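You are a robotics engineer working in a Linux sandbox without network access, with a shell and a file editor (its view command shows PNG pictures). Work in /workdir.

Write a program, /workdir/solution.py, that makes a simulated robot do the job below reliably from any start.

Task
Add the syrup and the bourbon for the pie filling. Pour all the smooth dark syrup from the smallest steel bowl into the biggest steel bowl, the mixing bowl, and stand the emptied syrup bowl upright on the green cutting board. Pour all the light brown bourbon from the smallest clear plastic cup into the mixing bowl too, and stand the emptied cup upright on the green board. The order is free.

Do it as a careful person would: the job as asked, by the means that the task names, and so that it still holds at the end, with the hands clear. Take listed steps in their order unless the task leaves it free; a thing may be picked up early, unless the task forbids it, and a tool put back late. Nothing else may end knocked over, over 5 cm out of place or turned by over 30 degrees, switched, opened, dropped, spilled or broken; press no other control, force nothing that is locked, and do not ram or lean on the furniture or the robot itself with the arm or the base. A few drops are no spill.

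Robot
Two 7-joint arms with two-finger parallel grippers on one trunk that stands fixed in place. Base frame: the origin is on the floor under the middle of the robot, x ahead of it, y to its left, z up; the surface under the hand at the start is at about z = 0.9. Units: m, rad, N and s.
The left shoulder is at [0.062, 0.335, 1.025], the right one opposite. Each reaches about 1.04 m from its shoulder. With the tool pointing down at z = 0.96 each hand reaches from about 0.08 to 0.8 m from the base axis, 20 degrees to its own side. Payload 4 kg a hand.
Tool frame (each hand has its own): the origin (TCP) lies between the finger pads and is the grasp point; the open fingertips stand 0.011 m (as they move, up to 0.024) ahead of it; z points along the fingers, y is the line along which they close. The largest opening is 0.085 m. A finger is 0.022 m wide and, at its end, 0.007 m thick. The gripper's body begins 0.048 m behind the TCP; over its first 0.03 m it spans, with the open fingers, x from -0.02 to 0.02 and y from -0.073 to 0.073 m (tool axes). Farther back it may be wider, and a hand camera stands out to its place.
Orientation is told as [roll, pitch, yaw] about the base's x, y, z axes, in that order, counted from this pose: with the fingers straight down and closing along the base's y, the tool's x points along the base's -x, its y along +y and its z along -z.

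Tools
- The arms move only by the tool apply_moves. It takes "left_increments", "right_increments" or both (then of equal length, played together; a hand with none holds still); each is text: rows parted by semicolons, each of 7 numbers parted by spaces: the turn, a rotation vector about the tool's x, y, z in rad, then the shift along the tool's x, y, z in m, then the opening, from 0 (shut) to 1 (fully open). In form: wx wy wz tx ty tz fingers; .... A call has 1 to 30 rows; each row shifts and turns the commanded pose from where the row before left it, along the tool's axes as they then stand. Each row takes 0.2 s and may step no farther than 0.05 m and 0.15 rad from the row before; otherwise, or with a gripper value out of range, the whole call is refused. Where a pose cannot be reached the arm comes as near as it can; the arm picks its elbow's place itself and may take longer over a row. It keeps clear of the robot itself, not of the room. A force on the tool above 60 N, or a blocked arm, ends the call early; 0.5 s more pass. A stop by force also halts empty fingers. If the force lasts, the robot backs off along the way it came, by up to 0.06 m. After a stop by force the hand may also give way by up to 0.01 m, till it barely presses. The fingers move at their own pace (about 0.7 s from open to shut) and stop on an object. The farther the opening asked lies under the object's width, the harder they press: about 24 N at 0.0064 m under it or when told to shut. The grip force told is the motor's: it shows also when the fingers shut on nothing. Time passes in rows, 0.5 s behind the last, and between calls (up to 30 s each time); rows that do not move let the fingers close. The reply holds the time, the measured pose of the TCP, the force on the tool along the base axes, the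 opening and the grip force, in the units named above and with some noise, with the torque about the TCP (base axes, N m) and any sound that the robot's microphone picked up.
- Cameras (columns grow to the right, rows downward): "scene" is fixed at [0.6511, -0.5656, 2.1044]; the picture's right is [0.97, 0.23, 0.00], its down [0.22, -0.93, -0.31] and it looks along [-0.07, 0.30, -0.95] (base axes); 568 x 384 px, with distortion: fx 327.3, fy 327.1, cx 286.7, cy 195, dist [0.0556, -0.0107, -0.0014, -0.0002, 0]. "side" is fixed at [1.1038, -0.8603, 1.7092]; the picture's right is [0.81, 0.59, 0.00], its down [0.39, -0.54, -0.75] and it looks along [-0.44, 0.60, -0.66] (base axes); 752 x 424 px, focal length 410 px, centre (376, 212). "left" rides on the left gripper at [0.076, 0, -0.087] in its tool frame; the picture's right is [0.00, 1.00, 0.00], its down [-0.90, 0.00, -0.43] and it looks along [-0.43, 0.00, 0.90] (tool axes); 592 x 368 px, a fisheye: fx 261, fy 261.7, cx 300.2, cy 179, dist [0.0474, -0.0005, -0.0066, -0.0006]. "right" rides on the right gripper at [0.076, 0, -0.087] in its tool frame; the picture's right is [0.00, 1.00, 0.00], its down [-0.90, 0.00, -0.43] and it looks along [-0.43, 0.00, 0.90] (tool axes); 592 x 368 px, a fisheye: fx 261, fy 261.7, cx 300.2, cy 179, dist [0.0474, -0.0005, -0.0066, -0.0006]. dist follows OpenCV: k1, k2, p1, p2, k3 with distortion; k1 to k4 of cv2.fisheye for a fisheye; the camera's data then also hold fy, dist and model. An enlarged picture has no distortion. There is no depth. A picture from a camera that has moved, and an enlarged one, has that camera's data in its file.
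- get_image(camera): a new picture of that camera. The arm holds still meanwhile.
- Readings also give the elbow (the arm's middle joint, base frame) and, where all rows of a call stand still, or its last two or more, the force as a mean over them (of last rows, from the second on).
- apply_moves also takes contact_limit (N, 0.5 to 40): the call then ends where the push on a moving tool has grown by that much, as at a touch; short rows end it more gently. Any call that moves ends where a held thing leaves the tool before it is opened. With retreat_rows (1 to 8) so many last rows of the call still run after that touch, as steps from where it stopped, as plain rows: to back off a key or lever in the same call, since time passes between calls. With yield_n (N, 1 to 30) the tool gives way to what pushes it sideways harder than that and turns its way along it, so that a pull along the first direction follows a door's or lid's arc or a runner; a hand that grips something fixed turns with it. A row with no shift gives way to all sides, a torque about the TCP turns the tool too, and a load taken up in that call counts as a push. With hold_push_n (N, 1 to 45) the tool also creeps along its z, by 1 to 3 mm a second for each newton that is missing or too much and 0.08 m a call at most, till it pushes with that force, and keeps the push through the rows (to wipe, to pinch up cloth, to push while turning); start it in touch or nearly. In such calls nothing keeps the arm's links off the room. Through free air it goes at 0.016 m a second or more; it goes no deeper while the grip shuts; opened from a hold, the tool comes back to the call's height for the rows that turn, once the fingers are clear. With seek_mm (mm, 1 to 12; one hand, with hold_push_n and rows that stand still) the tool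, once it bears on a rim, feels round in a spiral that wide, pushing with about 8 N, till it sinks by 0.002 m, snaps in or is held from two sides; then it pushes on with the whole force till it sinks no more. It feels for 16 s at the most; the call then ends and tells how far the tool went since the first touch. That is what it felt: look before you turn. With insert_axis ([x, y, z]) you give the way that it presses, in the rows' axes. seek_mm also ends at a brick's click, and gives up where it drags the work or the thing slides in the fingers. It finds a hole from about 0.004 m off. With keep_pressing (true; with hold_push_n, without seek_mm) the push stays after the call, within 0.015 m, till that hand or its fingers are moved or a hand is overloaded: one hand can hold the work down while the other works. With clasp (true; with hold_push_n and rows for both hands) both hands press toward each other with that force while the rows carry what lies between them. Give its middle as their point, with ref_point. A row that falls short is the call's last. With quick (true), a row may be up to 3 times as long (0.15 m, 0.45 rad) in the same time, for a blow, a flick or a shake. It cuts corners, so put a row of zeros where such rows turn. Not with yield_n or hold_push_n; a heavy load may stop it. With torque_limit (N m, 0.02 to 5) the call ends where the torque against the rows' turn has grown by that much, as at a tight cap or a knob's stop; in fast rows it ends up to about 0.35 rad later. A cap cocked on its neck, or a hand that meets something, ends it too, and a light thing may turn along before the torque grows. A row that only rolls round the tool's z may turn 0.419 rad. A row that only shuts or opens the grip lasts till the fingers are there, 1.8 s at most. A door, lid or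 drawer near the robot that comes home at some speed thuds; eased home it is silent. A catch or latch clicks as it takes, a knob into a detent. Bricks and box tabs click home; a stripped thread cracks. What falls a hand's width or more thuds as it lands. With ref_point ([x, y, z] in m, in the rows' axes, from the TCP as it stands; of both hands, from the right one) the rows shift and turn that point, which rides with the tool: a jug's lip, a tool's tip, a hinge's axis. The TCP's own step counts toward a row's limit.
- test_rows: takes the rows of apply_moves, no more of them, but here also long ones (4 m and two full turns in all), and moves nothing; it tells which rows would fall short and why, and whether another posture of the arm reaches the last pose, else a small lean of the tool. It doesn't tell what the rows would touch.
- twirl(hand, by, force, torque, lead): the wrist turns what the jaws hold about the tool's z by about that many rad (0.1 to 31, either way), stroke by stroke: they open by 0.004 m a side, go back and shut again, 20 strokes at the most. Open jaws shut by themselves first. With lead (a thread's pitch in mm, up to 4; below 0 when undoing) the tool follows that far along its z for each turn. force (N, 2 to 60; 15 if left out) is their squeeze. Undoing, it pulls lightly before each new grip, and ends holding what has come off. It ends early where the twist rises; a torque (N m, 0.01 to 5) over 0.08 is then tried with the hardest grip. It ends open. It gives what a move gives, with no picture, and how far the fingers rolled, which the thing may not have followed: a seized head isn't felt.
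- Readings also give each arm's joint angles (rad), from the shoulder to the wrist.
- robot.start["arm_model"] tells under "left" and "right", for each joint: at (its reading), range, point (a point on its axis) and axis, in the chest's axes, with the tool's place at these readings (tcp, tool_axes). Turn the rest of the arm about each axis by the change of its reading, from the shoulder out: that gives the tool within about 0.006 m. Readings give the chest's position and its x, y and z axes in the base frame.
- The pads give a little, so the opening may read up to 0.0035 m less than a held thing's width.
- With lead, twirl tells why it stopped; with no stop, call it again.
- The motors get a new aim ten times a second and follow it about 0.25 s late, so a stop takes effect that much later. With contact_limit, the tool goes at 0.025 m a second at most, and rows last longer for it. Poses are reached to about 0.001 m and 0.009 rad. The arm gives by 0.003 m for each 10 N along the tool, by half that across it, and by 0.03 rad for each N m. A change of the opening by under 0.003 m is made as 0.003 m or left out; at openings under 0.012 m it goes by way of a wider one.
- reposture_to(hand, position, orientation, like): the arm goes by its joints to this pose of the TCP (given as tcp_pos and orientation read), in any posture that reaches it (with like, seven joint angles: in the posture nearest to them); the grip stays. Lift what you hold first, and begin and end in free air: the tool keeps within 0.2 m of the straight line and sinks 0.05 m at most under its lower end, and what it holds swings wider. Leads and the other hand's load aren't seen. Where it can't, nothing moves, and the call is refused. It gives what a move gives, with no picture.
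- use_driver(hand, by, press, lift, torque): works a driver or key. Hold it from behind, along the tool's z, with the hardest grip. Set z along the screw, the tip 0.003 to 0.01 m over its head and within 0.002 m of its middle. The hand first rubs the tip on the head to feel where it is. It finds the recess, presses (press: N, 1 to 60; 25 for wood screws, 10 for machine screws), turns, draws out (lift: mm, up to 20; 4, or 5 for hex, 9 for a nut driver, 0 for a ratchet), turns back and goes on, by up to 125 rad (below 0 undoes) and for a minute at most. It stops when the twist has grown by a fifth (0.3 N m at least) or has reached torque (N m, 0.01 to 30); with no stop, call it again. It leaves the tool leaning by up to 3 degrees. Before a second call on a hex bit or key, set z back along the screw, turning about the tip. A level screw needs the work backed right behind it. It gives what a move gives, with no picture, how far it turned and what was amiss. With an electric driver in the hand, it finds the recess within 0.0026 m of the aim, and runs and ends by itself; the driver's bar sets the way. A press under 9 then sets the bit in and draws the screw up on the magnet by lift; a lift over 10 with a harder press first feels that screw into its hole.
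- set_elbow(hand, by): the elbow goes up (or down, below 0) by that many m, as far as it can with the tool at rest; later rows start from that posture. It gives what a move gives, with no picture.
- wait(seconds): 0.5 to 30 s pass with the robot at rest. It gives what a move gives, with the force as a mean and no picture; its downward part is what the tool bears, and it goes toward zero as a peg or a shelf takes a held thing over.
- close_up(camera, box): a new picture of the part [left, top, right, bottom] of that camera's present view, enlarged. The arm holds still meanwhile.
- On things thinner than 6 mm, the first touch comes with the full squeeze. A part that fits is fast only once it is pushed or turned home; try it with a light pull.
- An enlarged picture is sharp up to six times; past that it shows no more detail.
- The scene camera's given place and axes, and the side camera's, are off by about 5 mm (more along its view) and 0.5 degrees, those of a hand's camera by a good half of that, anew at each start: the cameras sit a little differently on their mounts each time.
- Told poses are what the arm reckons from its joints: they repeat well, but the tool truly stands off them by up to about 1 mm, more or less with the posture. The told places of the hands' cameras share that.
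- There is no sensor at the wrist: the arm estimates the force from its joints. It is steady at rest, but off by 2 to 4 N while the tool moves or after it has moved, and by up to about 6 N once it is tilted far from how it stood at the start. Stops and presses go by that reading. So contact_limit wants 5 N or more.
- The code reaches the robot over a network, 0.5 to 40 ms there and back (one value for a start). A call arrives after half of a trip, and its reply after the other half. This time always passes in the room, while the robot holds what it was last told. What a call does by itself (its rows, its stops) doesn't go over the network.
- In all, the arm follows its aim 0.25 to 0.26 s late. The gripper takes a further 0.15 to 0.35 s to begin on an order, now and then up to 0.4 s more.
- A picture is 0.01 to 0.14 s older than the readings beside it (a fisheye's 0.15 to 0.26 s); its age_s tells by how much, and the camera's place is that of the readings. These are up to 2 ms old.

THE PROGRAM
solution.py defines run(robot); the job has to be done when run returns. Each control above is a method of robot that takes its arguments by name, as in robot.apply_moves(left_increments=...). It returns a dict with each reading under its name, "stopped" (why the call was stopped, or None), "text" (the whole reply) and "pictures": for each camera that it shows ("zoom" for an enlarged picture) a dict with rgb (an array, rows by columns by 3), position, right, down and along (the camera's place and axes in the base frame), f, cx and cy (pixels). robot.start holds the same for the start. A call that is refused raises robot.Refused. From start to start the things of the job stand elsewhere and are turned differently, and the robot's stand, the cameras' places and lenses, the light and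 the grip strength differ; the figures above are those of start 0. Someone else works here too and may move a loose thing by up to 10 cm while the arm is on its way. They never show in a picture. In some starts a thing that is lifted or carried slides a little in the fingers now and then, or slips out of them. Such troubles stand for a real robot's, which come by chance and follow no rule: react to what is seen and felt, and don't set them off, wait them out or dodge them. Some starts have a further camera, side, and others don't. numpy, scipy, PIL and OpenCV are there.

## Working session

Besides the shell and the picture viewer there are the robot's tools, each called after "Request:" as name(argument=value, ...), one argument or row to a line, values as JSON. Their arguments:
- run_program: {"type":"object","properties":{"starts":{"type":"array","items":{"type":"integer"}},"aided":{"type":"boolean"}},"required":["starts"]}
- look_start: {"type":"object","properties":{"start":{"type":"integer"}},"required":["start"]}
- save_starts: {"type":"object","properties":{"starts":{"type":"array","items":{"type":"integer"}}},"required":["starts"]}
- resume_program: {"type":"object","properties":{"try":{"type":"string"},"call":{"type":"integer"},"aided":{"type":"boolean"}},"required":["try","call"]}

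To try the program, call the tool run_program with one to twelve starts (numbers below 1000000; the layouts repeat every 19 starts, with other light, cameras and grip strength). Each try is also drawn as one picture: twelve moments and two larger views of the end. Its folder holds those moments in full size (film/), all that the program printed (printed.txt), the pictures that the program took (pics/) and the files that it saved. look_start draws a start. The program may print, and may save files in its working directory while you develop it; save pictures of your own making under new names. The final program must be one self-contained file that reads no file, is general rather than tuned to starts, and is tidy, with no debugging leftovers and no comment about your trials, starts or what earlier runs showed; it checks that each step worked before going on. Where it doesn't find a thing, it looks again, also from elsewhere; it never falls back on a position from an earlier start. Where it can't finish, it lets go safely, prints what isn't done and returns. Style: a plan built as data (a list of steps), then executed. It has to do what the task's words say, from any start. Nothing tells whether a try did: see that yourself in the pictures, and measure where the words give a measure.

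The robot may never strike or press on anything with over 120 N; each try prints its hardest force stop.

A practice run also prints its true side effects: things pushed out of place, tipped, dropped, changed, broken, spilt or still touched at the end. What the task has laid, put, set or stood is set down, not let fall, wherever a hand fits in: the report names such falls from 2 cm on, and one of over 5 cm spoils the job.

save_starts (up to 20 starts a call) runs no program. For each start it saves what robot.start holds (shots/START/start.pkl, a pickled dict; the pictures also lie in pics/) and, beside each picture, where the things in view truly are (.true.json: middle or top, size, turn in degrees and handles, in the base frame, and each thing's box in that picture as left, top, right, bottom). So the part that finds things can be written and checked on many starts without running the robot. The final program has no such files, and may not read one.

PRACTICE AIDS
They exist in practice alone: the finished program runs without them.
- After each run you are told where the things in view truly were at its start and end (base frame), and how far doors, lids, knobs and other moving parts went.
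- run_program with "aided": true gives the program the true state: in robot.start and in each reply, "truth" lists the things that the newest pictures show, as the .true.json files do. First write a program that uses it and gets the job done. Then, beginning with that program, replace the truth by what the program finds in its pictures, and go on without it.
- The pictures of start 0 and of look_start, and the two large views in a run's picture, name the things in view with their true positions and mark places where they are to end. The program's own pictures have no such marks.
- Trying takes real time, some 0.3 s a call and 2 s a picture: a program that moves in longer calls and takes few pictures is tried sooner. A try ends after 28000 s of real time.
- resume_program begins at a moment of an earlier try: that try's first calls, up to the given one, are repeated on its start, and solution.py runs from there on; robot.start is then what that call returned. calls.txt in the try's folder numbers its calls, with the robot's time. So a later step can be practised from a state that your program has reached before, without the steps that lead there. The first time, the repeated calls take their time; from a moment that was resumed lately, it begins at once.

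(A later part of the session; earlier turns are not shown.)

```bash
cd /workdir; sed -n 900,1381p solution.py
```

```text
        frame = pose(position=[*guess[:2], self.rim_height(vessel, guess)])
        view = carried(frame, circle(vessel.radius + span + 0.005, 0, 16))
        picture = self.body.close_up(camera, view)
        score, frame = rim_near(picture, vessel, frame, span)
        return score, frame[:3, 3], brown_share(picture, vessel, frame)

    def track(self, vessel, cameras, span):
        """Sees the vessel anew near its last place. Returns its shift and its brown share."""
        if vessel not in self.rims:
            raise Trouble(f"the {vessel.name} has been lost from sight")
        before = self.rims[vessel]
        for camera in cameras:
            score, middle, brown = self.measure(camera, vessel, before, span)
            if score > LIKELY_RIM:
                self.rims[vessel] = middle
                return middle - before, brown
            if score > PART_OF_RIM and apart(middle, before) < 0.08 * span:
                return np.zeros(3), brown
        raise Trouble(f"the {vessel.name} is no longer where it was")

    def views(self):
        """Pictures of the table: from the fixed cameras, then from the hands held over it."""
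        for camera in self.fixed_cameras:
            yield camera, self.body.picture(camera)
        for hand, aside in product(HANDS, np.radians([-35, 10])):
            arm = self.body.arms[hand]
            heading = turn_about(Z, aside * np.sign(arm.shoulder[1]))
            goal = pose(heading, arm.shoulder) @ tool_dipping(np.radians(45), [0.5, 0, 0.25])
            self.body.park(HANDS[hand == "left"])
            self.body.reposture(hand, arm.posture(goal[None])[0][0])
            yield hand, self.body.picture(hand)

    def candidates(self, picture, vessel):
        """Places in a wide picture that may be the vessel's, the likeliest first."""
        flat = table_flat(picture, TABLE_Z + vessel.height + 0.007)
        places = [middle for _, middle in flat.rings(vessel.rim - 0.001, 0.3)]
        if vessel is MIXING_BOWL:
            return places[:2]
        taken = [(rim, thing.radius) for thing, rim in self.rims.items() if thing is not vessel]
        taken += [thing for thing in round_things(picture) if thing[1] > vessel.radius + 0.006]
        return [place for place in places
                if all(apart(place, middle) > radius for middle, radius in taken)][:4]

    def find(self, vessel, full=False):
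        """Seeks the standing vessel everywhere; with full, brown liquid in it speaks for it."""
        last = [self.rims.pop(vessel)] if vessel in self.rims else []
        for camera, wide in self.views():
            found = []
            for place in last + self.candidates(wide, vessel):
                score, middle, brown = self.measure(camera, vessel, place, 0.025)
                if score > SURE_RIM:
                    found.append((score + full * min(brown, 0.2), middle))
                    if brown > 0.2 or not full:
                        break
            if found:
                self.rims[vessel] = max(found, key=lambda rim: rim[0])[1]
                return
        raise Trouble(f"the {vessel.name} is not to be seen standing anywhere")

    def align_fixed_cameras(self):
        """Finds the fixed cameras' errors from where they and a hand see the mixing bowl."""
        guess = self.rims[MIXING_BOWL]
        hand = min(HANDS, key=lambda hand: apart(self.body.tool(hand)[:3, 3], guess))
        score, near, _ = self.measure(hand, MIXING_BOWL, guess, 0.035)
        if score < LIKELY_RIM:
            return
        self.rims[MIXING_BOWL] = near
        for camera in self.fixed_cameras:
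            score, far, _ = self.measure(camera, MIXING_BOWL, near, 0.04)
            if score > LIKELY_RIM:
                self.body.errors[camera] += far - near

    def note_others(self):
        """Adds the other bowls and cups that the scene camera now shows to the known ones."""
        known = [(middle, vessel.radius) for vessel, middle in self.rims.items()]
        known += [(middle, 0.02) for middle, _ in self.others]
        known += [(arm.shoulder, 0.15) for arm in self.body.arms.values()]
        for middle, radius in round_things(self.body.picture("scene")):
            if all(apart(middle, other) > size for other, size in known):
                self.others.append((middle, radius))

    def find_board(self):
        for camera, wide in self.views():
            corners = board_corners(table_flat(wide, BOARD_Z))
            if corners is not None:
                self.corners, self.covered = corners, None
                return self.scan_board(camera)
        raise Trouble("the green board is not to be seen")

    def scan_board(self, camera="scene"):
        """Sees what lies on the board. What the robot hides stays as last seen, else as taken."""
        middle = self.corners.mean(axis=0)
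        picture = self.body.close_up(camera, middle + 1.03 * (self.corners - middle))
        half = np.abs(self.corners - middle).max(axis=0)[:2]
        flat = Flat(picture, pose(position=middle), half, 0.00125)
        board = inside(self.corners, flat.points, 0.012)
        for vessel, rim in self.rims.items():
            board &= ~hidden_by(picture, flat, vessel, rim)
        before = board if self.covered is None else self.covered
        self.covered = np.where(flat.seen, board_clutter(flat, board & flat.seen), before & board)
        whole = closed(self.covered, 0.012, flat.cell)
        self.slim, self.bulky = flat.points[whole], flat.points[opened(whole, 0.023, flat.cell)]

    def obstacles(self, without):
        obstacles = Obstacles()
        obstacles.add_points(self.slim, BOARD_Z + 0.035)
        obstacles.add_points(self.bulky, BOARD_Z + 0.075)
        for vessel, middle in self.rims.items():
            if vessel is not without:
                obstacles.add_disc(middle, vessel.radius, middle[2] + 0.002)
        for middle, radius in self.others:
            obstacles.add_disc(middle, radius + 0.003, middle[2] + 0.002)
        return obstacles

    def spots(self, vessel):
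        """Rows of x, y and spare room for the roomiest places on the board."""
        grid = Obstacles.grid()
        edge = cv2.distanceTransform(inside(self.corners, grid).astype(np.uint8), cv2.DIST_L2, 5)
        to_edge = edge * Obstacles.CELL - BOARD_MARGIN - vessel.wall[-1][0]
        to_things = self.obstacles(vessel).distance(np.dstack([grid, np.zeros(Obstacles.SHAPE)]))
        room = np.where(to_edge > 0, np.minimum(to_things - vessel.radius, to_edge + 0.02), 0)
        spots, left = [], room.copy()
        while len(spots) < 24 and left.max() > 0.005:
            cell = np.unravel_index(left.argmax(), left.shape)
            spots.append([*grid[cell], room[cell]])
            left[apart(grid, grid[cell]) < 0.022] = 0
        if not spots:
            raise Trouble(f"there is no room for the {vessel.name} on the board")
        return np.array(spots)


# ---------------------------------------------------------------- the steps

LEAST_SQUEEZE = 6.0         # a hold that has grown looser than this is tightened
MOST_TROUBLES = 6           # with one vessel, before it is given up


@dataclass
class Hold:
    hand: str
    vessel: Vessel
    grip: Grip
    held: np.ndarray        # the vessel's frame in the tool's axes
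    origin: np.ndarray      # the vessel's frame where it was taken up


class Cook:
    """Carries out the steps of the plan, and keeps the facts that they have brought about."""

    def __init__(self, robot):
        self.body = Body(robot)
        self.kitchen = Kitchen(self.body)
        self.facts = defaultdict(set)
        self.hold = None
        self.grips_tried = Counter()

    def planner(self, hand, vessel):
        other = HANDS[hand == "left"]
        links = np.vstack(self.body.arms[other].links(self.body.joints(other)))
        return Planner(self.body.arms[hand], self.kitchen.obstacles(vessel), links)

    def move(self, hand, goal, **options):
        stopped = self.body.move(hand, goal, **options)
        if stopped:
            raise Trouble(f"the {hand} hand didn't get there: {stopped}")

    def clear_view(self):
        for hand in HANDS:
            self.body.park(hand)

    def track_mixing_bowl(self):
        """Returns how far it has moved since it was last seen."""
        cameras = [*self.kitchen.fixed_cameras, *HANDS]
        return np.linalg.norm(self.kitchen.track(MIXING_BOWL, cameras, MOVED_AT_MOST)[0])

    def glance_at_mixing_bowl(self):
        """The same before a move above its rim, where the arm may be hiding it."""
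        with suppress(Trouble):
            self.track_mixing_bowl()

    # -- holding

    def in_fingers(self):
        return self.hold is not None and self.body.squeeze(self.hold.hand) > 1.5

    def check_hold(self):
        """Makes sure of the hold and notes a slide in the fingers. Returns the brown share."""
        hold, vessel = self.hold, self.hold.vessel
        if not self.in_fingers():
            raise Trouble(f"the {vessel.name} has slipped out of the fingers")
        if self.body.squeeze(hold.hand) < LEAST_SQUEEZE:
            self.body.set_fingers(hold.hand, max(self.body.opening[hold.hand] - 0.036, 0))
        tool = self.body.tool(hold.hand)
        view = carried(tool @ hold.held, circle(vessel.radius + 0.02, 0, 16))
        picture = self.body.close_up(hold.hand, view)
        score, seat = seat_in_fingers(picture, vessel, tool, hold.held)
        shift, swing = gap_between(np.linalg.inv(hold.held), np.linalg.inv(seat))
        if score > SURE_RIM and (shift > 0.012 or swing > 0.21):
            hold.held = seat
        return brown_share(picture, vessel, tool @ seat)

    def lift(self):
        """Takes the held vessel gently up to carrying height."""
        hand, vessel, held = self.hold.hand, self.hold.vessel, self.hold.held
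        for stop in self.planner(hand, vessel).lift_stops(vessel, held, self.body.tool(hand)):
            self.move(hand, stop, speed=0.04)

    def set_down(self, frame):
        """Lowers the held vessel into this frame until it is felt to stand, and lets go."""
        hold, body = self.hold, self.body
        hand, vessel = hold.hand, hold.vessel
        down = frame @ np.linalg.inv(hold.held)
        near, _ = self.planner(hand, vessel).lift_stops(vessel, hold.held, down)
        self.move(hand, near, speed=0.08)
        self.check_hold()
        down = frame @ np.linalg.inv(hold.held)
        self.move(hand, shifted(down, 0.033 * Z), speed=0.05)
        for limit in (5, 8):
            body.move(hand, shifted(down, -0.01 * Z), speed=0.02, contact_limit=limit)
            height = body.tool(hand)[2, 3] - down[2, 3]
            if height < 0.007:
                break
        if height > 0.026:
            raise Trouble(f"the {vessel.name} met something before it was down")
        self.kitchen.rims[vessel] = frame[:3, 3]
        self.facts[vessel].discard("dropped")
        self.let_go()

    def let_go(self):
        """Opens the fingers and, near the table, draws them back the way they came."""
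        hand, vessel = self.hold.hand, self.hold.vessel
        self.body.set_fingers(hand, vessel.opening)
        self.hold = None
        self.body.loads.clear()
        self.facts[vessel].discard("held")
        self.draw_back(hand)

    def draw_back(self, hand):
        tool = self.body.tool(hand)
        if tool[2, 3] < BOARD_Z + MIXING_BOWL.height:
            back = self.body.arms[hand].drawn_in(backed(tool, LOOK_BACK), FAR_REACH)
            self.move(hand, back, speed=0.08)

    def put_on_board(self):
        """Stands the held vessel on a place that is still free when the hand is over it."""
        hold, body, kitchen = self.hold, self.body, self.kitchen
        hand, vessel, way = hold.hand, hold.vessel, None
        for _ in range(6):
            self.glance_at_mixing_bowl()
            kitchen.scan_board()
            planner, joints = self.planner(hand, vessel), body.joints(hand)
            if way and way.cost < UNFIT and planner.allows(joints, way.stops, vessel, hold.held):
                return self.set_down(way.stops[-1] @ hold.held)
            way = planner.stand(vessel, hold.held, joints, body.tool(hand), kitchen.spots(vessel))
            if way.cost < UNFIT:
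                self.move(hand, way.stops[0], speed=0.12)
            elif not body.raise_elbow(hand, 0.04):
                break
        raise Awkward(f"no free place on the board is in reach for the {vessel.name}")

    def carry_back(self):
        """Holds the vessel over the place where it was taken up."""
        hold = self.hold
        down = hold.origin @ np.linalg.inv(hold.held)
        _, high = self.planner(hold.hand, hold.vessel).lift_stops(hold.vessel, hold.held, down)
        self.move(hold.hand, high, speed=0.1)

    def recover(self, take_anew):
        """After trouble: the vessel held at carrying height, or else stood and the hands clear."""
        self.body.rest(1)
        if self.in_fingers():
            self.lift()
            if not take_anew:
                return
            try:
                self.put_on_board()
            except Awkward:
                self.carry_back()
                self.set_down(self.hold.origin)
        elif self.hold:
            self.facts[self.hold.vessel] |= {"dropped"}
            print(f"The {self.hold.vessel.name} fell from the fingers; liquid may be spilt.")
            self.let_go()
        else:
            for hand in HANDS:
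                self.draw_back(hand)
        self.clear_view()

    # -- the plan's actions

    def look_round(self, vessel):
        self.kitchen.find(vessel)
        self.kitchen.align_fixed_cameras()
        self.clear_view()
        self.kitchen.find_board()
        self.facts[vessel].add("found")

    def survey(self, vessel):
        """Sees anew where the vessel and all that may be in its way stand."""
        kitchen = self.kitchen
        self.clear_view()
        kitchen.find(MIXING_BOWL)
        for thing in (SYRUP_BOWL, BOURBON_CUP):
            try:
                kitchen.find(thing, full="emptied" not in self.facts[thing])
            except Trouble:
                if thing is vessel:
                    raise
        self.clear_view()
        kitchen.find_board()
        kitchen.others = []
        kitchen.note_others()

    def choose_grip(self, vessel):
        """The hand, grip and way in that serve best for picking, pouring and standing."""
        middle, mixing = self.kitchen.rims[vessel], self.kitchen.rims[MIXING_BOWL]
        planners = {hand: self.planner(hand, vessel) for hand in HANDS}
        picks = [(planners[hand].pick(vessel, grip, middle), hand, grip)
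                 for hand, grip in product(HANDS, vessel.grips)]
        spots, best, least = self.kitchen.spots(vessel), None, np.inf
        for pick, hand, grip in sorted(picks, key=lambda choice: choice[0].cost):
            if pick.cost >= min(least, UNFIT):
                break
            held = np.linalg.inv(grip.tool)
            pour = planners[hand].pour(vessel, grip, held, pick.last_joints, pick.stops[-1], mixing)
            stand = planners[hand].stand(vessel, held, pour.last_joints, pour.stops[0], spots)
            cost = pick.cost + pour.cost + stand.cost + 6 * self.grips_tried[hand, grip]
            if cost < least:
                best, least = (hand, grip, pick), cost
        if best is None:
            raise Trouble(f"the {vessel.name} is out of reach")
        self.grips_tried[best[:2]] += 1
        return best

    def approach(self, hand, vessel, way):
        """Brings the open fingers round the vessel, aiming anew at each stop. Returns the grasp."""
        body, kitchen = self.body, self.kitchen
        body.reposture(hand, way.first_joints)
        body.set_fingers(hand, vessel.opening)
        kitchen.note_others()
        stops = np.array(way.stops[1:4])
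        for span in (0.035, 0.02):
            stops = shifted(stops, kitchen.track(vessel, [hand], span)[0])
            ahead = [body.tool(hand), *stops]
            if not self.planner(hand, vessel).allows(body.joints(hand), ahead, vessel):
                raise Trouble(f"the way to the {vessel.name} is no longer free")
            self.move(hand, stops[0], speed=0.15)
        self.move(hand, stops[1], contact_limit=8)
        if np.linalg.norm(kitchen.track(vessel, [hand], 0.02)[0]) > 0.012:
            raise Trouble(f"the {vessel.name} has moved")
        return stops[1]

    def pick_up(self, vessel):
        body, facts = self.body, self.facts[vessel]
        self.survey(vessel)
        if "emptied" in facts and "dropped" not in facts and self.kitchen.is_on_board(vessel):
            facts.add("stood")
            return
        hand, grip, way = self.choose_grip(vessel)
        origin = self.approach(hand, vessel, way) @ np.linalg.inv(grip.tool)
        body.set_fingers(hand, vessel.squeeze)
        least, most = vessel.held_width
        if not least < body.width(hand) < most:
            body.set_fingers(hand, vessel.opening)
            raise Trouble(f"the fingers didn't close on the {vessel.name}")
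        self.hold = Hold(hand, vessel, grip, np.linalg.inv(body.tool(hand)) @ origin, origin)
        body.loads[hand] = [*self.hold.held[:3, 3], vessel.radius + 0.01]
        del self.kitchen.rims[vessel]
        facts.add("held")
        self.lift()
        self.check_hold()

    def carry_over(self, vessel):
        """Holds the vessel over the mixing bowl. Returns the tool's poses for any tilts."""
        hold, body, hand = self.hold, self.body, self.hold.hand
        self.glance_at_mixing_bowl()
        for _ in range(4):
            held, mixing = hold.held, self.kitchen.rims[MIXING_BOWL]
            planner = self.planner(hand, vessel)
            way = planner.pour(vessel, hold.grip, held, body.joints(hand), body.tool(hand), mixing)
            if way.cost >= UNFIT:
                raise Awkward(f"the {vessel.name} can't be tilted over the mixing bowl from here")
            over, lip, bearing = way.stops
            self.move(hand, over, speed=0.12)
            self.check_hold()
            try:
                moved = self.track_mixing_bowl()
            except Trouble:         # the arm hides it
                self.carry_back()
                moved = self.track_mixing_bowl()
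                self.move(hand, over, speed=0.12)
            if moved < 0.015 and hold.held is held:
                return lambda tilts: planner.pouring(vessel, held, mixing, lip, bearing, tilts)
        raise Trouble(f"the {vessel.name} doesn't come to rest over the mixing bowl")

    def pour(self, vessel):
        hold, body = self.hold, self.body
        tilted = self.carry_over(vessel)
        stopped = body.play(hold.hand, tilted(FULL_TILT * eased(50)))
        if not stopped:
            for _ in range(4):
                body.rest(4)
                if self.check_hold() < 0.05:
                    break
            self.facts[vessel].add("emptied")
        if self.in_fingers():
            tilt = min(lean_of(body.tool(hold.hand) @ hold.held), FULL_TILT)
            stopped = body.play(hold.hand, tilted(tilt * (1 - eased(28)))) or stopped
        if stopped:
            raise Awkward(f"the tilting was stopped: {stopped}")
        self.check_hold()

    def stand(self, vessel):
        hand = self.hold.hand
        self.put_on_board()
        self.confirm(vessel, self.kitchen.track(vessel, [hand], 0.025)[1])

    def confirm(self, vessel, brown):
        """Notes the just seen vessel as stood, if it is on the board and empty."""
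        if brown > vessel.film:
            self.facts[vessel].discard("emptied")
            raise Trouble(f"the {vessel.name} is not empty")
        if not self.kitchen.is_on_board(vessel):
            raise Trouble(f"the {vessel.name} is not on the board")
        self.facts[vessel].add("stood")

    def inspect(self, vessel):
        """With the hands clear, sees that the vessel still stands as it should."""
        self.facts[vessel].discard("stood")
        self.clear_view()
        self.kitchen.find_board()
        self.confirm(vessel, self.kitchen.track(vessel, self.kitchen.fixed_cameras, 0.025)[1])
        self.facts[vessel].add("inspected")


# ---------------------------------------------------------------- the plan

@dataclass
class Step:
    words: str
    action: Callable
    vessel: Vessel
    unless: set             # the step is open until one of these facts holds for its vessel


PLAN = [
    Step("find the mixing bowl and the board", Cook.look_round, MIXING_BOWL, {"found"}),
    Step("pick up the syrup bowl", Cook.pick_up, SYRUP_BOWL, {"held", "stood"}),
    Step("pour the syrup into the mixing bowl", Cook.pour, SYRUP_BOWL, {"emptied"}),
    Step("stand the syrup bowl on the board", Cook.stand, SYRUP_BOWL, {"stood"}),
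    Step("pick up the bourbon cup", Cook.pick_up, BOURBON_CUP, {"held", "stood"}),
    Step("pour the bourbon into the mixing bowl", Cook.pour, BOURBON_CUP, {"emptied"}),
    Step("stand the bourbon cup on the board", Cook.stand, BOURBON_CUP, {"stood"}),
    Step("see the empty syrup bowl on the board", Cook.inspect, SYRUP_BOWL, {"inspected"}),
    Step("see the empty bourbon cup on the board", Cook.inspect, BOURBON_CUP, {"inspected"}),
]


def run(robot):
    cook, troubles = Cook(robot), Counter()

    def open_steps():
        return [step for step in PLAN if not step.unless & cook.facts[step.vessel]]

    while troubles[MIXING_BOWL] < MOST_TROUBLES:
        step = next((step for step in open_steps() if troubles[step.vessel] < MOST_TROUBLES), None)
        if step is None or cook.hold and cook.hold.vessel is not step.vessel:
            break
        try:
            step.action(cook, step.vessel)
            continue
        except (Trouble, robot.Refused) as trouble:
            print(f"Trouble in the step '{step.words}': {trouble}.")
            troubles[step.vessel] += 1
            take_anew = isinstance(trouble, Awkward) or troubles[step.vessel] == MOST_TROUBLES
        for _ in range(3):
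            try:
                cook.recover(take_anew)
                break
            except (Trouble, robot.Refused) as trouble:
                print(f"Trouble in getting clear: {trouble}.")
    print("\n".join(f"Not done: {step.words}." for step in open_steps()) or "The job is done.")
```

Request:
run_program(
  starts=[100,101,102,103,104,105,106,107,108,109],
  aided=false,
)

```text
start 100: the program ran to its end; ended at 209 s after 116 calls; force stops 0; side effects: none; picture: runs/024_start100/film.png
truly, at the start (base frame, m): syrup bowl middle [0.846, 0.273, 0.924], turned -83.0 degrees; mixing bowl middle [0.525, -0.198, 0.969], turned 90.0 degrees; green cutting board top [0.467, -0.364, 0.914], turned 90.0 degrees; portion cup middle [0.916, -0.227, 0.923], turned -36.0 degrees; egg bowl middle [0.408, 0.02, 0.929], turned 90.0 degrees; egg yolk middle [0.397, 0.041, 0.909]; egg yolk middle [0.432, 0.02, 0.909]; egg yolk middle [0.396, 0.0, 0.909]; sugar cup middle [0.56, 0.052, 0.938], turned 90.0 degrees; pecan bowl middle [0.52, 0.245, 0.926], turned 90.0 degrees; cutting board middle [0.467, -0.364, 0.908], turned 92.0 degrees; side towel middle [0.275, 0.351, 0.919], its own corners [[0.189, 0.233, 0.932], [0.226, 0.248, 0.925], [0.308, 0.246, 0.932], [0.302, 0.242, 0.927]], 15% lying open; non-slip mat middle [0.514, -0.335, 0.901], turned 91.0 degrees; balloon whisk middle [0.479, -0.483, 0.942], turned -2.0 degrees
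truly, at the end (base frame, m): syrup bowl middle [0.298, -0.323, 0.939], turned 169.0 degrees; mixing bowl middle [0.525, -0.198, 0.969], turned 90.0 degrees; green cutting board top [0.467, -0.364, 0.914], turned 90.0 degrees; portion cup middle [0.317, -0.127, 0.938], turned -70.0 degrees; rubber spatula middle [0.472, -0.599, 0.92], turned 2.0 degrees; balloon whisk middle [0.479, -0.483, 0.942], turned -2.0 degrees; pastry shell middle [0.517, -0.887, 0.927], turned 90.0 degrees; tart dish middle [0.517, -0.887, 0.922], turned 90.0 degrees; sheet pan middle [0.517, -0.905, 0.913], turned 87.0 degrees
The job is done.

start 101: the program ran to its end; ended at 202 s after 120 calls; force stops 0; side effects: none; picture: runs/024_start101/film.png
truly, at the start (base frame, m): syrup bowl middle [0.816, 0.346, 0.924], turned -89.0 degrees; mixing bowl middle [0.525, -0.198, 0.969], turned 90.0 degrees; green cutting board top [0.467, -0.364, 0.914], turned 90.0 degrees; portion cup middle [0.926, 0.146, 0.923], turned 155.0 degrees; cutting board middle [0.467, -0.364, 0.908], turned 92.0 degrees; balloon whisk middle [0.479, -0.483, 0.942], turned -2.0 degrees; non-slip mat middle [0.514, -0.335, 0.901], turned 91.0 degrees; rubber spatula middle [0.472, -0.599, 0.92], turned 1.0 degrees; egg yolk middle [0.396, 0.0, 0.909]; chocolate chip bowl middle [0.438, 0.404, 0.929], turned 90.0 degrees; egg bowl middle [0.408, 0.02, 0.929], turned 90.0 degrees; side towel middle [0.275, 0.351, 0.919], its own corners [[0.189, 0.233, 0.932], [0.227, 0.248, 0.925], [0.308, 0.246, 0.932], [0.302, 0.241, 0.927]], 15% lying open; egg yolk middle [0.432, 0.02, 0.909]; egg yolk middle [0.397, 0.041, 0.909]
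truly, at the end (base frame, m): syrup bowl middle [0.325, -0.372, 0.939], turned 175.0 degrees; mixing bowl middle [0.525, -0.198, 0.969], turned 90.0 degrees; green cutting board top [0.467, -0.364, 0.914], turned 90.0 degrees; portion cup middle [0.297, -0.194, 0.938], turned 161.0 degrees; rubber spatula middle [0.472, -0.599, 0.92], turned 2.0 degrees; balloon whisk middle [0.479, -0.483, 0.942], turned -2.0 degrees; pastry shell middle [0.517, -0.887, 0.927], turned 90.0 degrees; tart dish middle [0.517, -0.887, 0.922], turned 90.0 degrees; sheet pan middle [0.517, -0.905, 0.913], turned 87.0 degrees
The job is done.

start 102: the program ran to its end; ended at 205 s after 117 calls; force stops 0; side effects: none; picture: runs/024_start102/film.png
truly, at the start (base frame, m): syrup bowl middle [0.935, 0.241, 0.924], turned 119.0 degrees; mixing bowl middle [0.525, -0.248, 0.969], turned 90.0 degrees; green cutting board top [0.467, -0.414, 0.914], turned 90.0 degrees; portion cup middle [0.783, -0.246, 0.923], turned -20.0 degrees; chocolate chip bowl middle [0.438, 0.354, 0.929], turned 90.0 degrees; side towel middle [0.275, 0.301, 0.919], its own corners [[0.189, 0.183, 0.932], [0.227, 0.198, 0.925], [0.308, 0.196, 0.932], [0.302, 0.192, 0.927]], 15% lying open; pecan bowl middle [0.52, 0.195, 0.926], turned 90.0 degrees; egg yolk middle [0.397, -0.009, 0.909]; egg yolk middle [0.396, -0.05, 0.909]; egg bowl middle [0.408, -0.03, 0.929], turned 90.0 degrees; sugar cup middle [0.56, 0.002, 0.938], turned 90.0 degrees; egg yolk middle [0.432, -0.03, 0.909]; cutting board middle [0.467, -0.414, 0.908], turned 92.0 degrees; butter cup middle [0.663, 0.063, 0.938], turned 90.0 degrees
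truly, at the end (base frame, m): syrup bowl middle [0.289, -0.351, 0.939], turned 6.0 degrees; mixing bowl middle [0.525, -0.248, 0.969], turned 90.0 degrees; green cutting board top [0.467, -0.414, 0.914], turned 90.0 degrees; portion cup middle [0.295, -0.194, 0.938], turned -104.0 degrees; balloon whisk middle [0.479, -0.533, 0.942], turned -2.0 degrees; rubber spatula middle [0.472, -0.649, 0.92], turned 2.0 degrees; pastry shell middle [0.517, -0.937, 0.927], turned 90.0 degrees; tart dish middle [0.517, -0.937, 0.922], turned 90.0 degrees
The job is done.

start 103: the program ran to its end; ended at 207 s after 124 calls; force stops 0; side effects: none; picture: runs/024_start103/film.png
truly, at the start (base frame, m): syrup bowl middle [0.808, 0.216, 0.924], turned -104.0 degrees; mixing bowl middle [0.525, -0.298, 0.969], turned 90.0 degrees; green cutting board top [0.467, -0.464, 0.914], turned 90.0 degrees; portion cup middle [0.783, -0.082, 0.923], turned -60.0 degrees; chocolate chip bowl middle [0.438, 0.304, 0.929], turned 90.0 degrees; pecan bowl middle [0.52, 0.145, 0.926], turned 90.0 degrees; side towel middle [0.275, 0.251, 0.919], its own corners [[0.189, 0.133, 0.932], [0.226, 0.148, 0.925], [0.308, 0.146, 0.932], [0.302, 0.142, 0.927]], 15% lying open; egg bowl middle [0.408, -0.08, 0.929], turned 90.0 degrees; egg yolk middle [0.396, -0.1, 0.909]; egg yolk middle [0.397, -0.059, 0.909]; egg yolk middle [0.432, -0.08, 0.909]; butter cup middle [0.663, 0.013, 0.938], turned 90.0 degrees; sugar cup middle [0.56, -0.048, 0.938], turned 90.0 degrees
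truly, at the end (base frame, m): syrup bowl middle [0.33, -0.456, 0.939], turned 173.0 degrees; mixing bowl middle [0.525, -0.298, 0.969], turned 90.0 degrees; green cutting board top [0.467, -0.464, 0.914], turned 90.0 degrees; portion cup middle [0.298, -0.242, 0.938], turned 178.0 degrees; balloon whisk middle [0.479, -0.583, 0.942], turned -2.0 degrees; rubber spatula middle [0.472, -0.699, 0.92], turned 2.0 degrees
The job is done.

start 104: the program ran to its end; ended at 209 s after 117 calls; force stops 0; side effects: none; picture: runs/024_start104/film.png
truly, at the start (base frame, m): syrup bowl middle [0.717, 0.318, 0.924], turned -36.0 degrees; mixing bowl middle [0.475, -0.298, 0.969], turned 90.0 degrees; green cutting board top [0.417, -0.464, 0.914], turned 90.0 degrees; portion cup middle [0.785, -0.081, 0.923], turned 12.0 degrees; chocolate chip bowl middle [0.388, 0.304, 0.929], turned 90.0 degrees; side towel middle [0.225, 0.251, 0.919], its own corners [[0.139, 0.133, 0.932], [0.177, 0.148, 0.925], [0.258, 0.146, 0.932], [0.252, 0.141, 0.927]], 15% lying open; pecan bowl middle [0.47, 0.145, 0.926], turned 90.0 degrees; egg bowl middle [0.358, -0.08, 0.929], turned 90.0 degrees; egg yolk middle [0.346, -0.1, 0.909]; egg yolk middle [0.382, -0.08, 0.909]; egg yolk middle [0.347, -0.059, 0.909]; sugar cup middle [0.51, -0.048, 0.938], turned 90.0 degrees; butter cup middle [0.613, 0.013, 0.938], turned 90.0 degrees
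truly, at the end (base frame, m): syrup bowl middle [0.233, -0.237, 0.939], turned -162.0 degrees; mixing bowl middle [0.475, -0.298, 0.969], turned 90.0 degrees; green cutting board top [0.417, -0.464, 0.914], turned 90.0 degrees; portion cup middle [0.314, -0.449, 0.938], turned 43.0 degrees; balloon whisk middle [0.429, -0.583, 0.942], turned -2.0 degrees; rubber spatula middle [0.422, -0.699, 0.92], turned 2.0 degrees; pastry shell middle [0.467, -0.987, 0.927], turned 90.0 degrees; tart dish middle [0.467, -0.987, 0.922], turned 90.0 degrees
The job is done.

start 105: the program ran to its end; ended at 204 s after 116 calls; force stops 0; side effects: none; picture: runs/024_start105/film.png
truly, at the start (base frame, m): syrup bowl middle [0.756, 0.299, 0.924], turned 135.0 degrees; mixing bowl middle [0.525, -0.248, 0.969], turned 90.0 degrees; green cutting board top [0.467, -0.414, 0.914], turned 90.0 degrees; portion cup middle [0.957, -0.044, 0.923], turned -10.0 degrees; chocolate chip bowl middle [0.438, 0.354, 0.929], turned 90.0 degrees; pecan bowl middle [0.52, 0.195, 0.926], turned 90.0 degrees; side towel middle [0.275, 0.301, 0.919], its own corners [[0.189, 0.183, 0.932], [0.227, 0.198, 0.925], [0.308, 0.196, 0.932], [0.302, 0.192, 0.927]], 15% lying open; butter cup middle [0.663, 0.063, 0.938], turned 90.0 degrees; egg bowl middle [0.408, -0.03, 0.929], turned 90.0 degrees; egg yolk middle [0.396, -0.05, 0.909]; sugar cup middle [0.56, 0.002, 0.938], turned 90.0 degrees; egg yolk middle [0.432, -0.03, 0.909]; egg yolk middle [0.397, -0.009, 0.909]
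truly, at the end (base frame, m): syrup bowl middle [0.29, -0.347, 0.939], turned 26.0 degrees; mixing bowl middle [0.525, -0.248, 0.969], turned 90.0 degrees; green cutting board top [0.467, -0.414, 0.914], turned 90.0 degrees; portion cup middle [0.297, -0.194, 0.938], turned -48.0 degrees; balloon whisk middle [0.479, -0.533, 0.942], turned -2.0 degrees; rubber spatula middle [0.472, -0.649, 0.92], turned 2.0 degrees; pastry shell middle [0.517, -0.937, 0.927], turned 90.0 degrees; tart dish middle [0.517, -0.937, 0.922], turned 90.0 degrees
The job is done.

start 106: the program ran to its end; ended at 206 s after 116 calls; force stops 0; side effects: none; picture: runs/024_start106/film.png
truly, at the start (base frame, m): syrup bowl middle [0.738, 0.265, 0.924], turned -73.0 degrees; mixing bowl middle [0.525, -0.298, 0.969], turned 90.0 degrees; green cutting board top [0.467, -0.464, 0.914], turned 90.0 degrees; portion cup middle [0.939, -0.098, 0.923], turned -48.0 degrees; chocolate chip bowl middle [0.438, 0.304, 0.929], turned 90.0 degrees; side towel middle [0.275, 0.251, 0.919], its own corners [[0.189, 0.133, 0.932], [0.227, 0.148, 0.925], [0.308, 0.146, 0.932], [0.302, 0.141, 0.927]], 15% lying open; pecan bowl middle [0.52, 0.145, 0.926], turned 90.0 degrees; egg bowl middle [0.408, -0.08, 0.929], turned 90.0 degrees; egg yolk middle [0.396, -0.1, 0.909]; egg yolk middle [0.397, -0.059, 0.909]; egg yolk middle [0.432, -0.08, 0.909]; sugar cup middle [0.56, -0.048, 0.938], turned 90.0 degrees
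truly, at the end (base frame, m): syrup bowl middle [0.281, -0.239, 0.939], turned 155.0 degrees; mixing bowl middle [0.525, -0.298, 0.969], turned 90.0 degrees; green cutting board top [0.467, -0.464, 0.914], turned 90.0 degrees; portion cup middle [0.298, -0.481, 0.938], turned -160.0 degrees; balloon whisk middle [0.479, -0.583, 0.942], turned -2.0 degrees; rubber spatula middle [0.472, -0.699, 0.92], turned 2.0 degrees
The job is done.

start 107: the program ran to its end; ended at 203 s after 116 calls; force stops 0; side effects: none; picture: runs/024_start107/film.png
truly, at the start (base frame, m): syrup bowl middle [0.834, 0.28, 0.924], turned -33.0 degrees; mixing bowl middle [0.525, -0.198, 0.969], turned 90.0 degrees; green cutting board top [0.467, -0.364, 0.914], turned 90.0 degrees; portion cup middle [0.997, -0.172, 0.923], turned -143.0 degrees; egg bowl middle [0.408, 0.02, 0.929], turned 90.0 degrees; egg yolk middle [0.397, 0.041, 0.909]; egg yolk middle [0.432, 0.02, 0.909]; egg yolk middle [0.396, 0.0, 0.909]; sugar cup middle [0.56, 0.052, 0.938], turned 90.0 degrees; pecan bowl middle [0.52, 0.245, 0.926], turned 90.0 degrees; cutting board middle [0.467, -0.364, 0.908], turned 92.0 degrees; side towel middle [0.275, 0.351, 0.919], its own corners [[0.189, 0.233, 0.932], [0.227, 0.248, 0.925], [0.308, 0.246, 0.932], [0.302, 0.241, 0.927]], 15% lying open; non-slip mat middle [0.514, -0.335, 0.901], turned 91.0 degrees; balloon whisk middle [0.479, -0.483, 0.942], turned -2.0 degrees
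truly, at the end (base frame, m): syrup bowl middle [0.327, -0.362, 0.939], turned -115.0 degrees; mixing bowl middle [0.525, -0.198, 0.969], turned 90.0 degrees; green cutting board top [0.467, -0.364, 0.914], turned 90.0 degrees; portion cup middle [0.28, -0.156, 0.938], turned -54.0 degrees; rubber spatula middle [0.472, -0.599, 0.92], turned 2.0 degrees; balloon whisk middle [0.479, -0.483, 0.942], turned -2.0 degrees; pastry shell middle [0.517, -0.887, 0.927], turned 90.0 degrees; tart dish middle [0.517, -0.887, 0.922], turned 90.0 degrees; sheet pan middle [0.517, -0.905, 0.913], turned 87.0 degrees
The job is done.

start 108: the program ran to its end; ended at 211 s after 118 calls; force stops 0; side effects: none; picture: runs/024_start108/film.png
truly, at the start (base frame, m): syrup bowl middle [0.874, 0.175, 0.924], turned 141.0 degrees; mixing bowl middle [0.525, -0.298, 0.969], turned 90.0 degrees; green cutting board top [0.467, -0.464, 0.914], turned 90.0 degrees; portion cup middle [0.855, -0.253, 0.923], turned 20.0 degrees; chocolate chip bowl middle [0.438, 0.304, 0.929], turned 90.0 degrees; side towel middle [0.275, 0.251, 0.919], its own corners [[0.189, 0.133, 0.932], [0.226, 0.148, 0.925], [0.308, 0.146, 0.932], [0.302, 0.142, 0.927]], 15% lying open; pecan bowl middle [0.52, 0.145, 0.926], turned 90.0 degrees; egg bowl middle [0.408, -0.08, 0.929], turned 90.0 degrees; egg yolk middle [0.396, -0.1, 0.909]; egg yolk middle [0.397, -0.059, 0.909]; egg yolk middle [0.432, -0.08, 0.909]
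truly, at the end (base frame, m): syrup bowl middle [0.332, -0.463, 0.939], turned 47.0 degrees; mixing bowl middle [0.525, -0.298, 0.969], turned 90.0 degrees; green cutting board top [0.467, -0.464, 0.914], turned 90.0 degrees; portion cup middle [0.298, -0.272, 0.938], turned -47.0 degrees; balloon whisk middle [0.479, -0.583, 0.942], turned -2.0 degrees; rubber spatula middle [0.472, -0.699, 0.92], turned 2.0 degrees
The job is done.

start 109: the program ran to its end; ended at 207 s after 116 calls; force stops 0; side effects: none; picture: runs/024_start109/film.png
truly, at the start (base frame, m): syrup bowl middle [0.881, 0.215, 0.924], turned 115.0 degrees; mixing bowl middle [0.475, -0.248, 0.969], turned 90.0 degrees; green cutting board top [0.417, -0.414, 0.914], turned 90.0 degrees; portion cup middle [0.853, 0.047, 0.923], turned 22.0 degrees; chocolate chip bowl middle [0.388, 0.354, 0.929], turned 90.0 degrees; side towel middle [0.225, 0.301, 0.919], its own corners [[0.139, 0.183, 0.932], [0.176, 0.198, 0.925], [0.258, 0.196, 0.932], [0.252, 0.192, 0.927]], 15% lying open; pecan bowl middle [0.47, 0.195, 0.926], turned 90.0 degrees; egg bowl middle [0.358, -0.03, 0.929], turned 90.0 degrees; egg yolk middle [0.346, -0.05, 0.909]; egg yolk middle [0.382, -0.03, 0.909]; egg yolk middle [0.347, -0.009, 0.909]; sugar cup middle [0.51, 0.002, 0.938], turned 90.0 degrees; butter cup middle [0.613, 0.063, 0.938], turned 90.0 degrees; cutting board middle [0.417, -0.414, 0.908], turned 92.0 degrees; non-slip mat middle [0.464, -0.385, 0.901], turned 91.0 degrees
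truly, at the end (base frame, m): syrup bowl middle [0.233, -0.205, 0.939], turned -7.0 degrees; mixing bowl middle [0.475, -0.248, 0.969], turned 90.0 degrees; green cutting board top [0.417, -0.414, 0.914], turned 90.0 degrees; portion cup middle [0.244, -0.437, 0.938], turned -49.0 degrees; rubber spatula middle [0.422, -0.649, 0.92], turned 2.0 degrees; balloon whisk middle [0.429, -0.533, 0.942], turned -2.0 degrees; pastry shell middle [0.467, -0.937, 0.927], turned 90.0 degrees; tart dish middle [0.467, -0.937, 0.922], turned 90.0 degrees; sheet pan middle [0.467, -0.955, 0.913], turned 87.0 degrees
The job is done.
```

View /workdir/runs/024_start100/film.png

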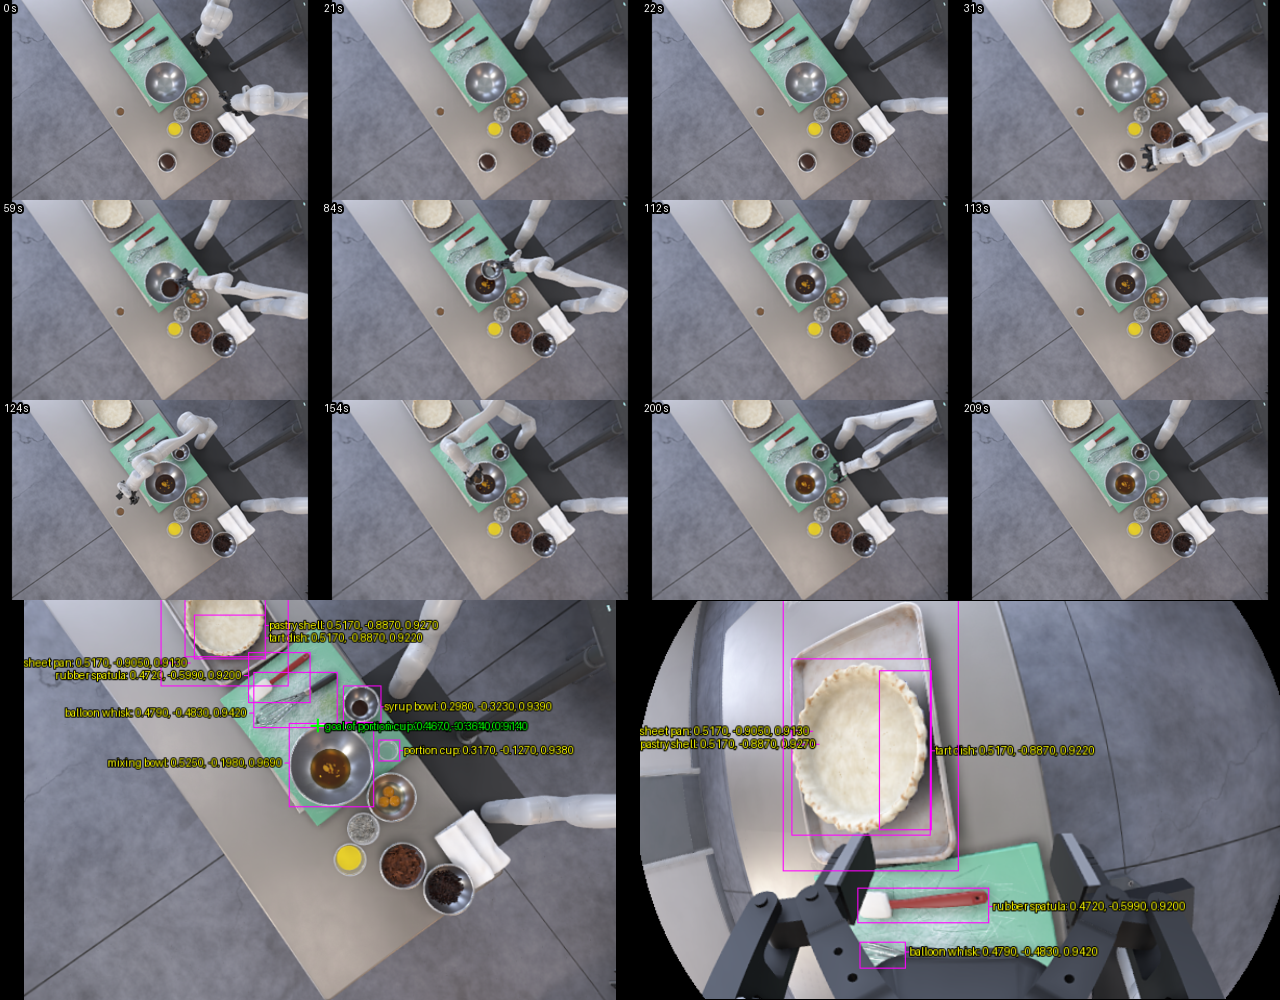

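```bash
cd /workdir/runs; ls 024_start100 024_start100/film; ls 024_start100/pics | grep png | tail -20; for s in 100 101 102 103 104 105 106 107 108 109; do echo $s; cat 024_start$s/printed.txt; done; tail -30 024_start100/calls.txt | cut -c1-150
```

```text
024_start100:
calls.txt
film
film.png
pics
printed.txt
solution.py

024_start100/film:
00_0s.png
01_21s.png
02_22s.png
03_31s.png
04_59s.png
05_84s.png
06_112s.png
07_113s.png
08_124s.png
09_154s.png
10_200s.png
11_209s.png
089_zoom.png
093_zoom.png
099_zoom.png
100_zoom.png
104_zoom.png
105_zoom.png
110_zoom.png
113_zoom.png
114_zoom.png
115_zoom.png
119_zoom.png
120_zoom.png
122_zoom.png
129_zoom.png
132_scene.png
133_zoom.png
134_zoom.png
135_scene.png
136_zoom.png
137_zoom.png
100
The job is done.
101
The job is done.
102
The job is done.
103
The job is done.
104
The job is done.
105
The job is done.
106
The job is done.
107
The job is done.
108
The job is done.
109
The job is done.
87 154.4 s close_up
88 154.6 s close_up
89 161.2 s apply_moves
90 165.7 s apply_moves
91 170.2 s wait
92 170.2 s close_up
93 176.4 s apply_moves
94 176.4 s close_up
95 176.6 s close_up
96 176.7 s close_up
97 183.7 s apply_moves
98 189.3 s apply_moves
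99 189.3 s close_up
100 189.4 s close_up
101 192.5 s apply_moves
102 192.6 s close_up
103 193.8 s apply_moves
104 197.5 s apply_moves
105 199.0 s apply_moves
106 200.1 s wait
107 202.6 s apply_moves
108 202.6 s close_up
109 204.7 s apply_moves
110 208.0 s reposture_to
111 208.0 s get_image
112 208.1 s close_up
113 208.3 s close_up
114 208.3 s get_image
115 208.4 s close_up
116 208.7 s close_up
```

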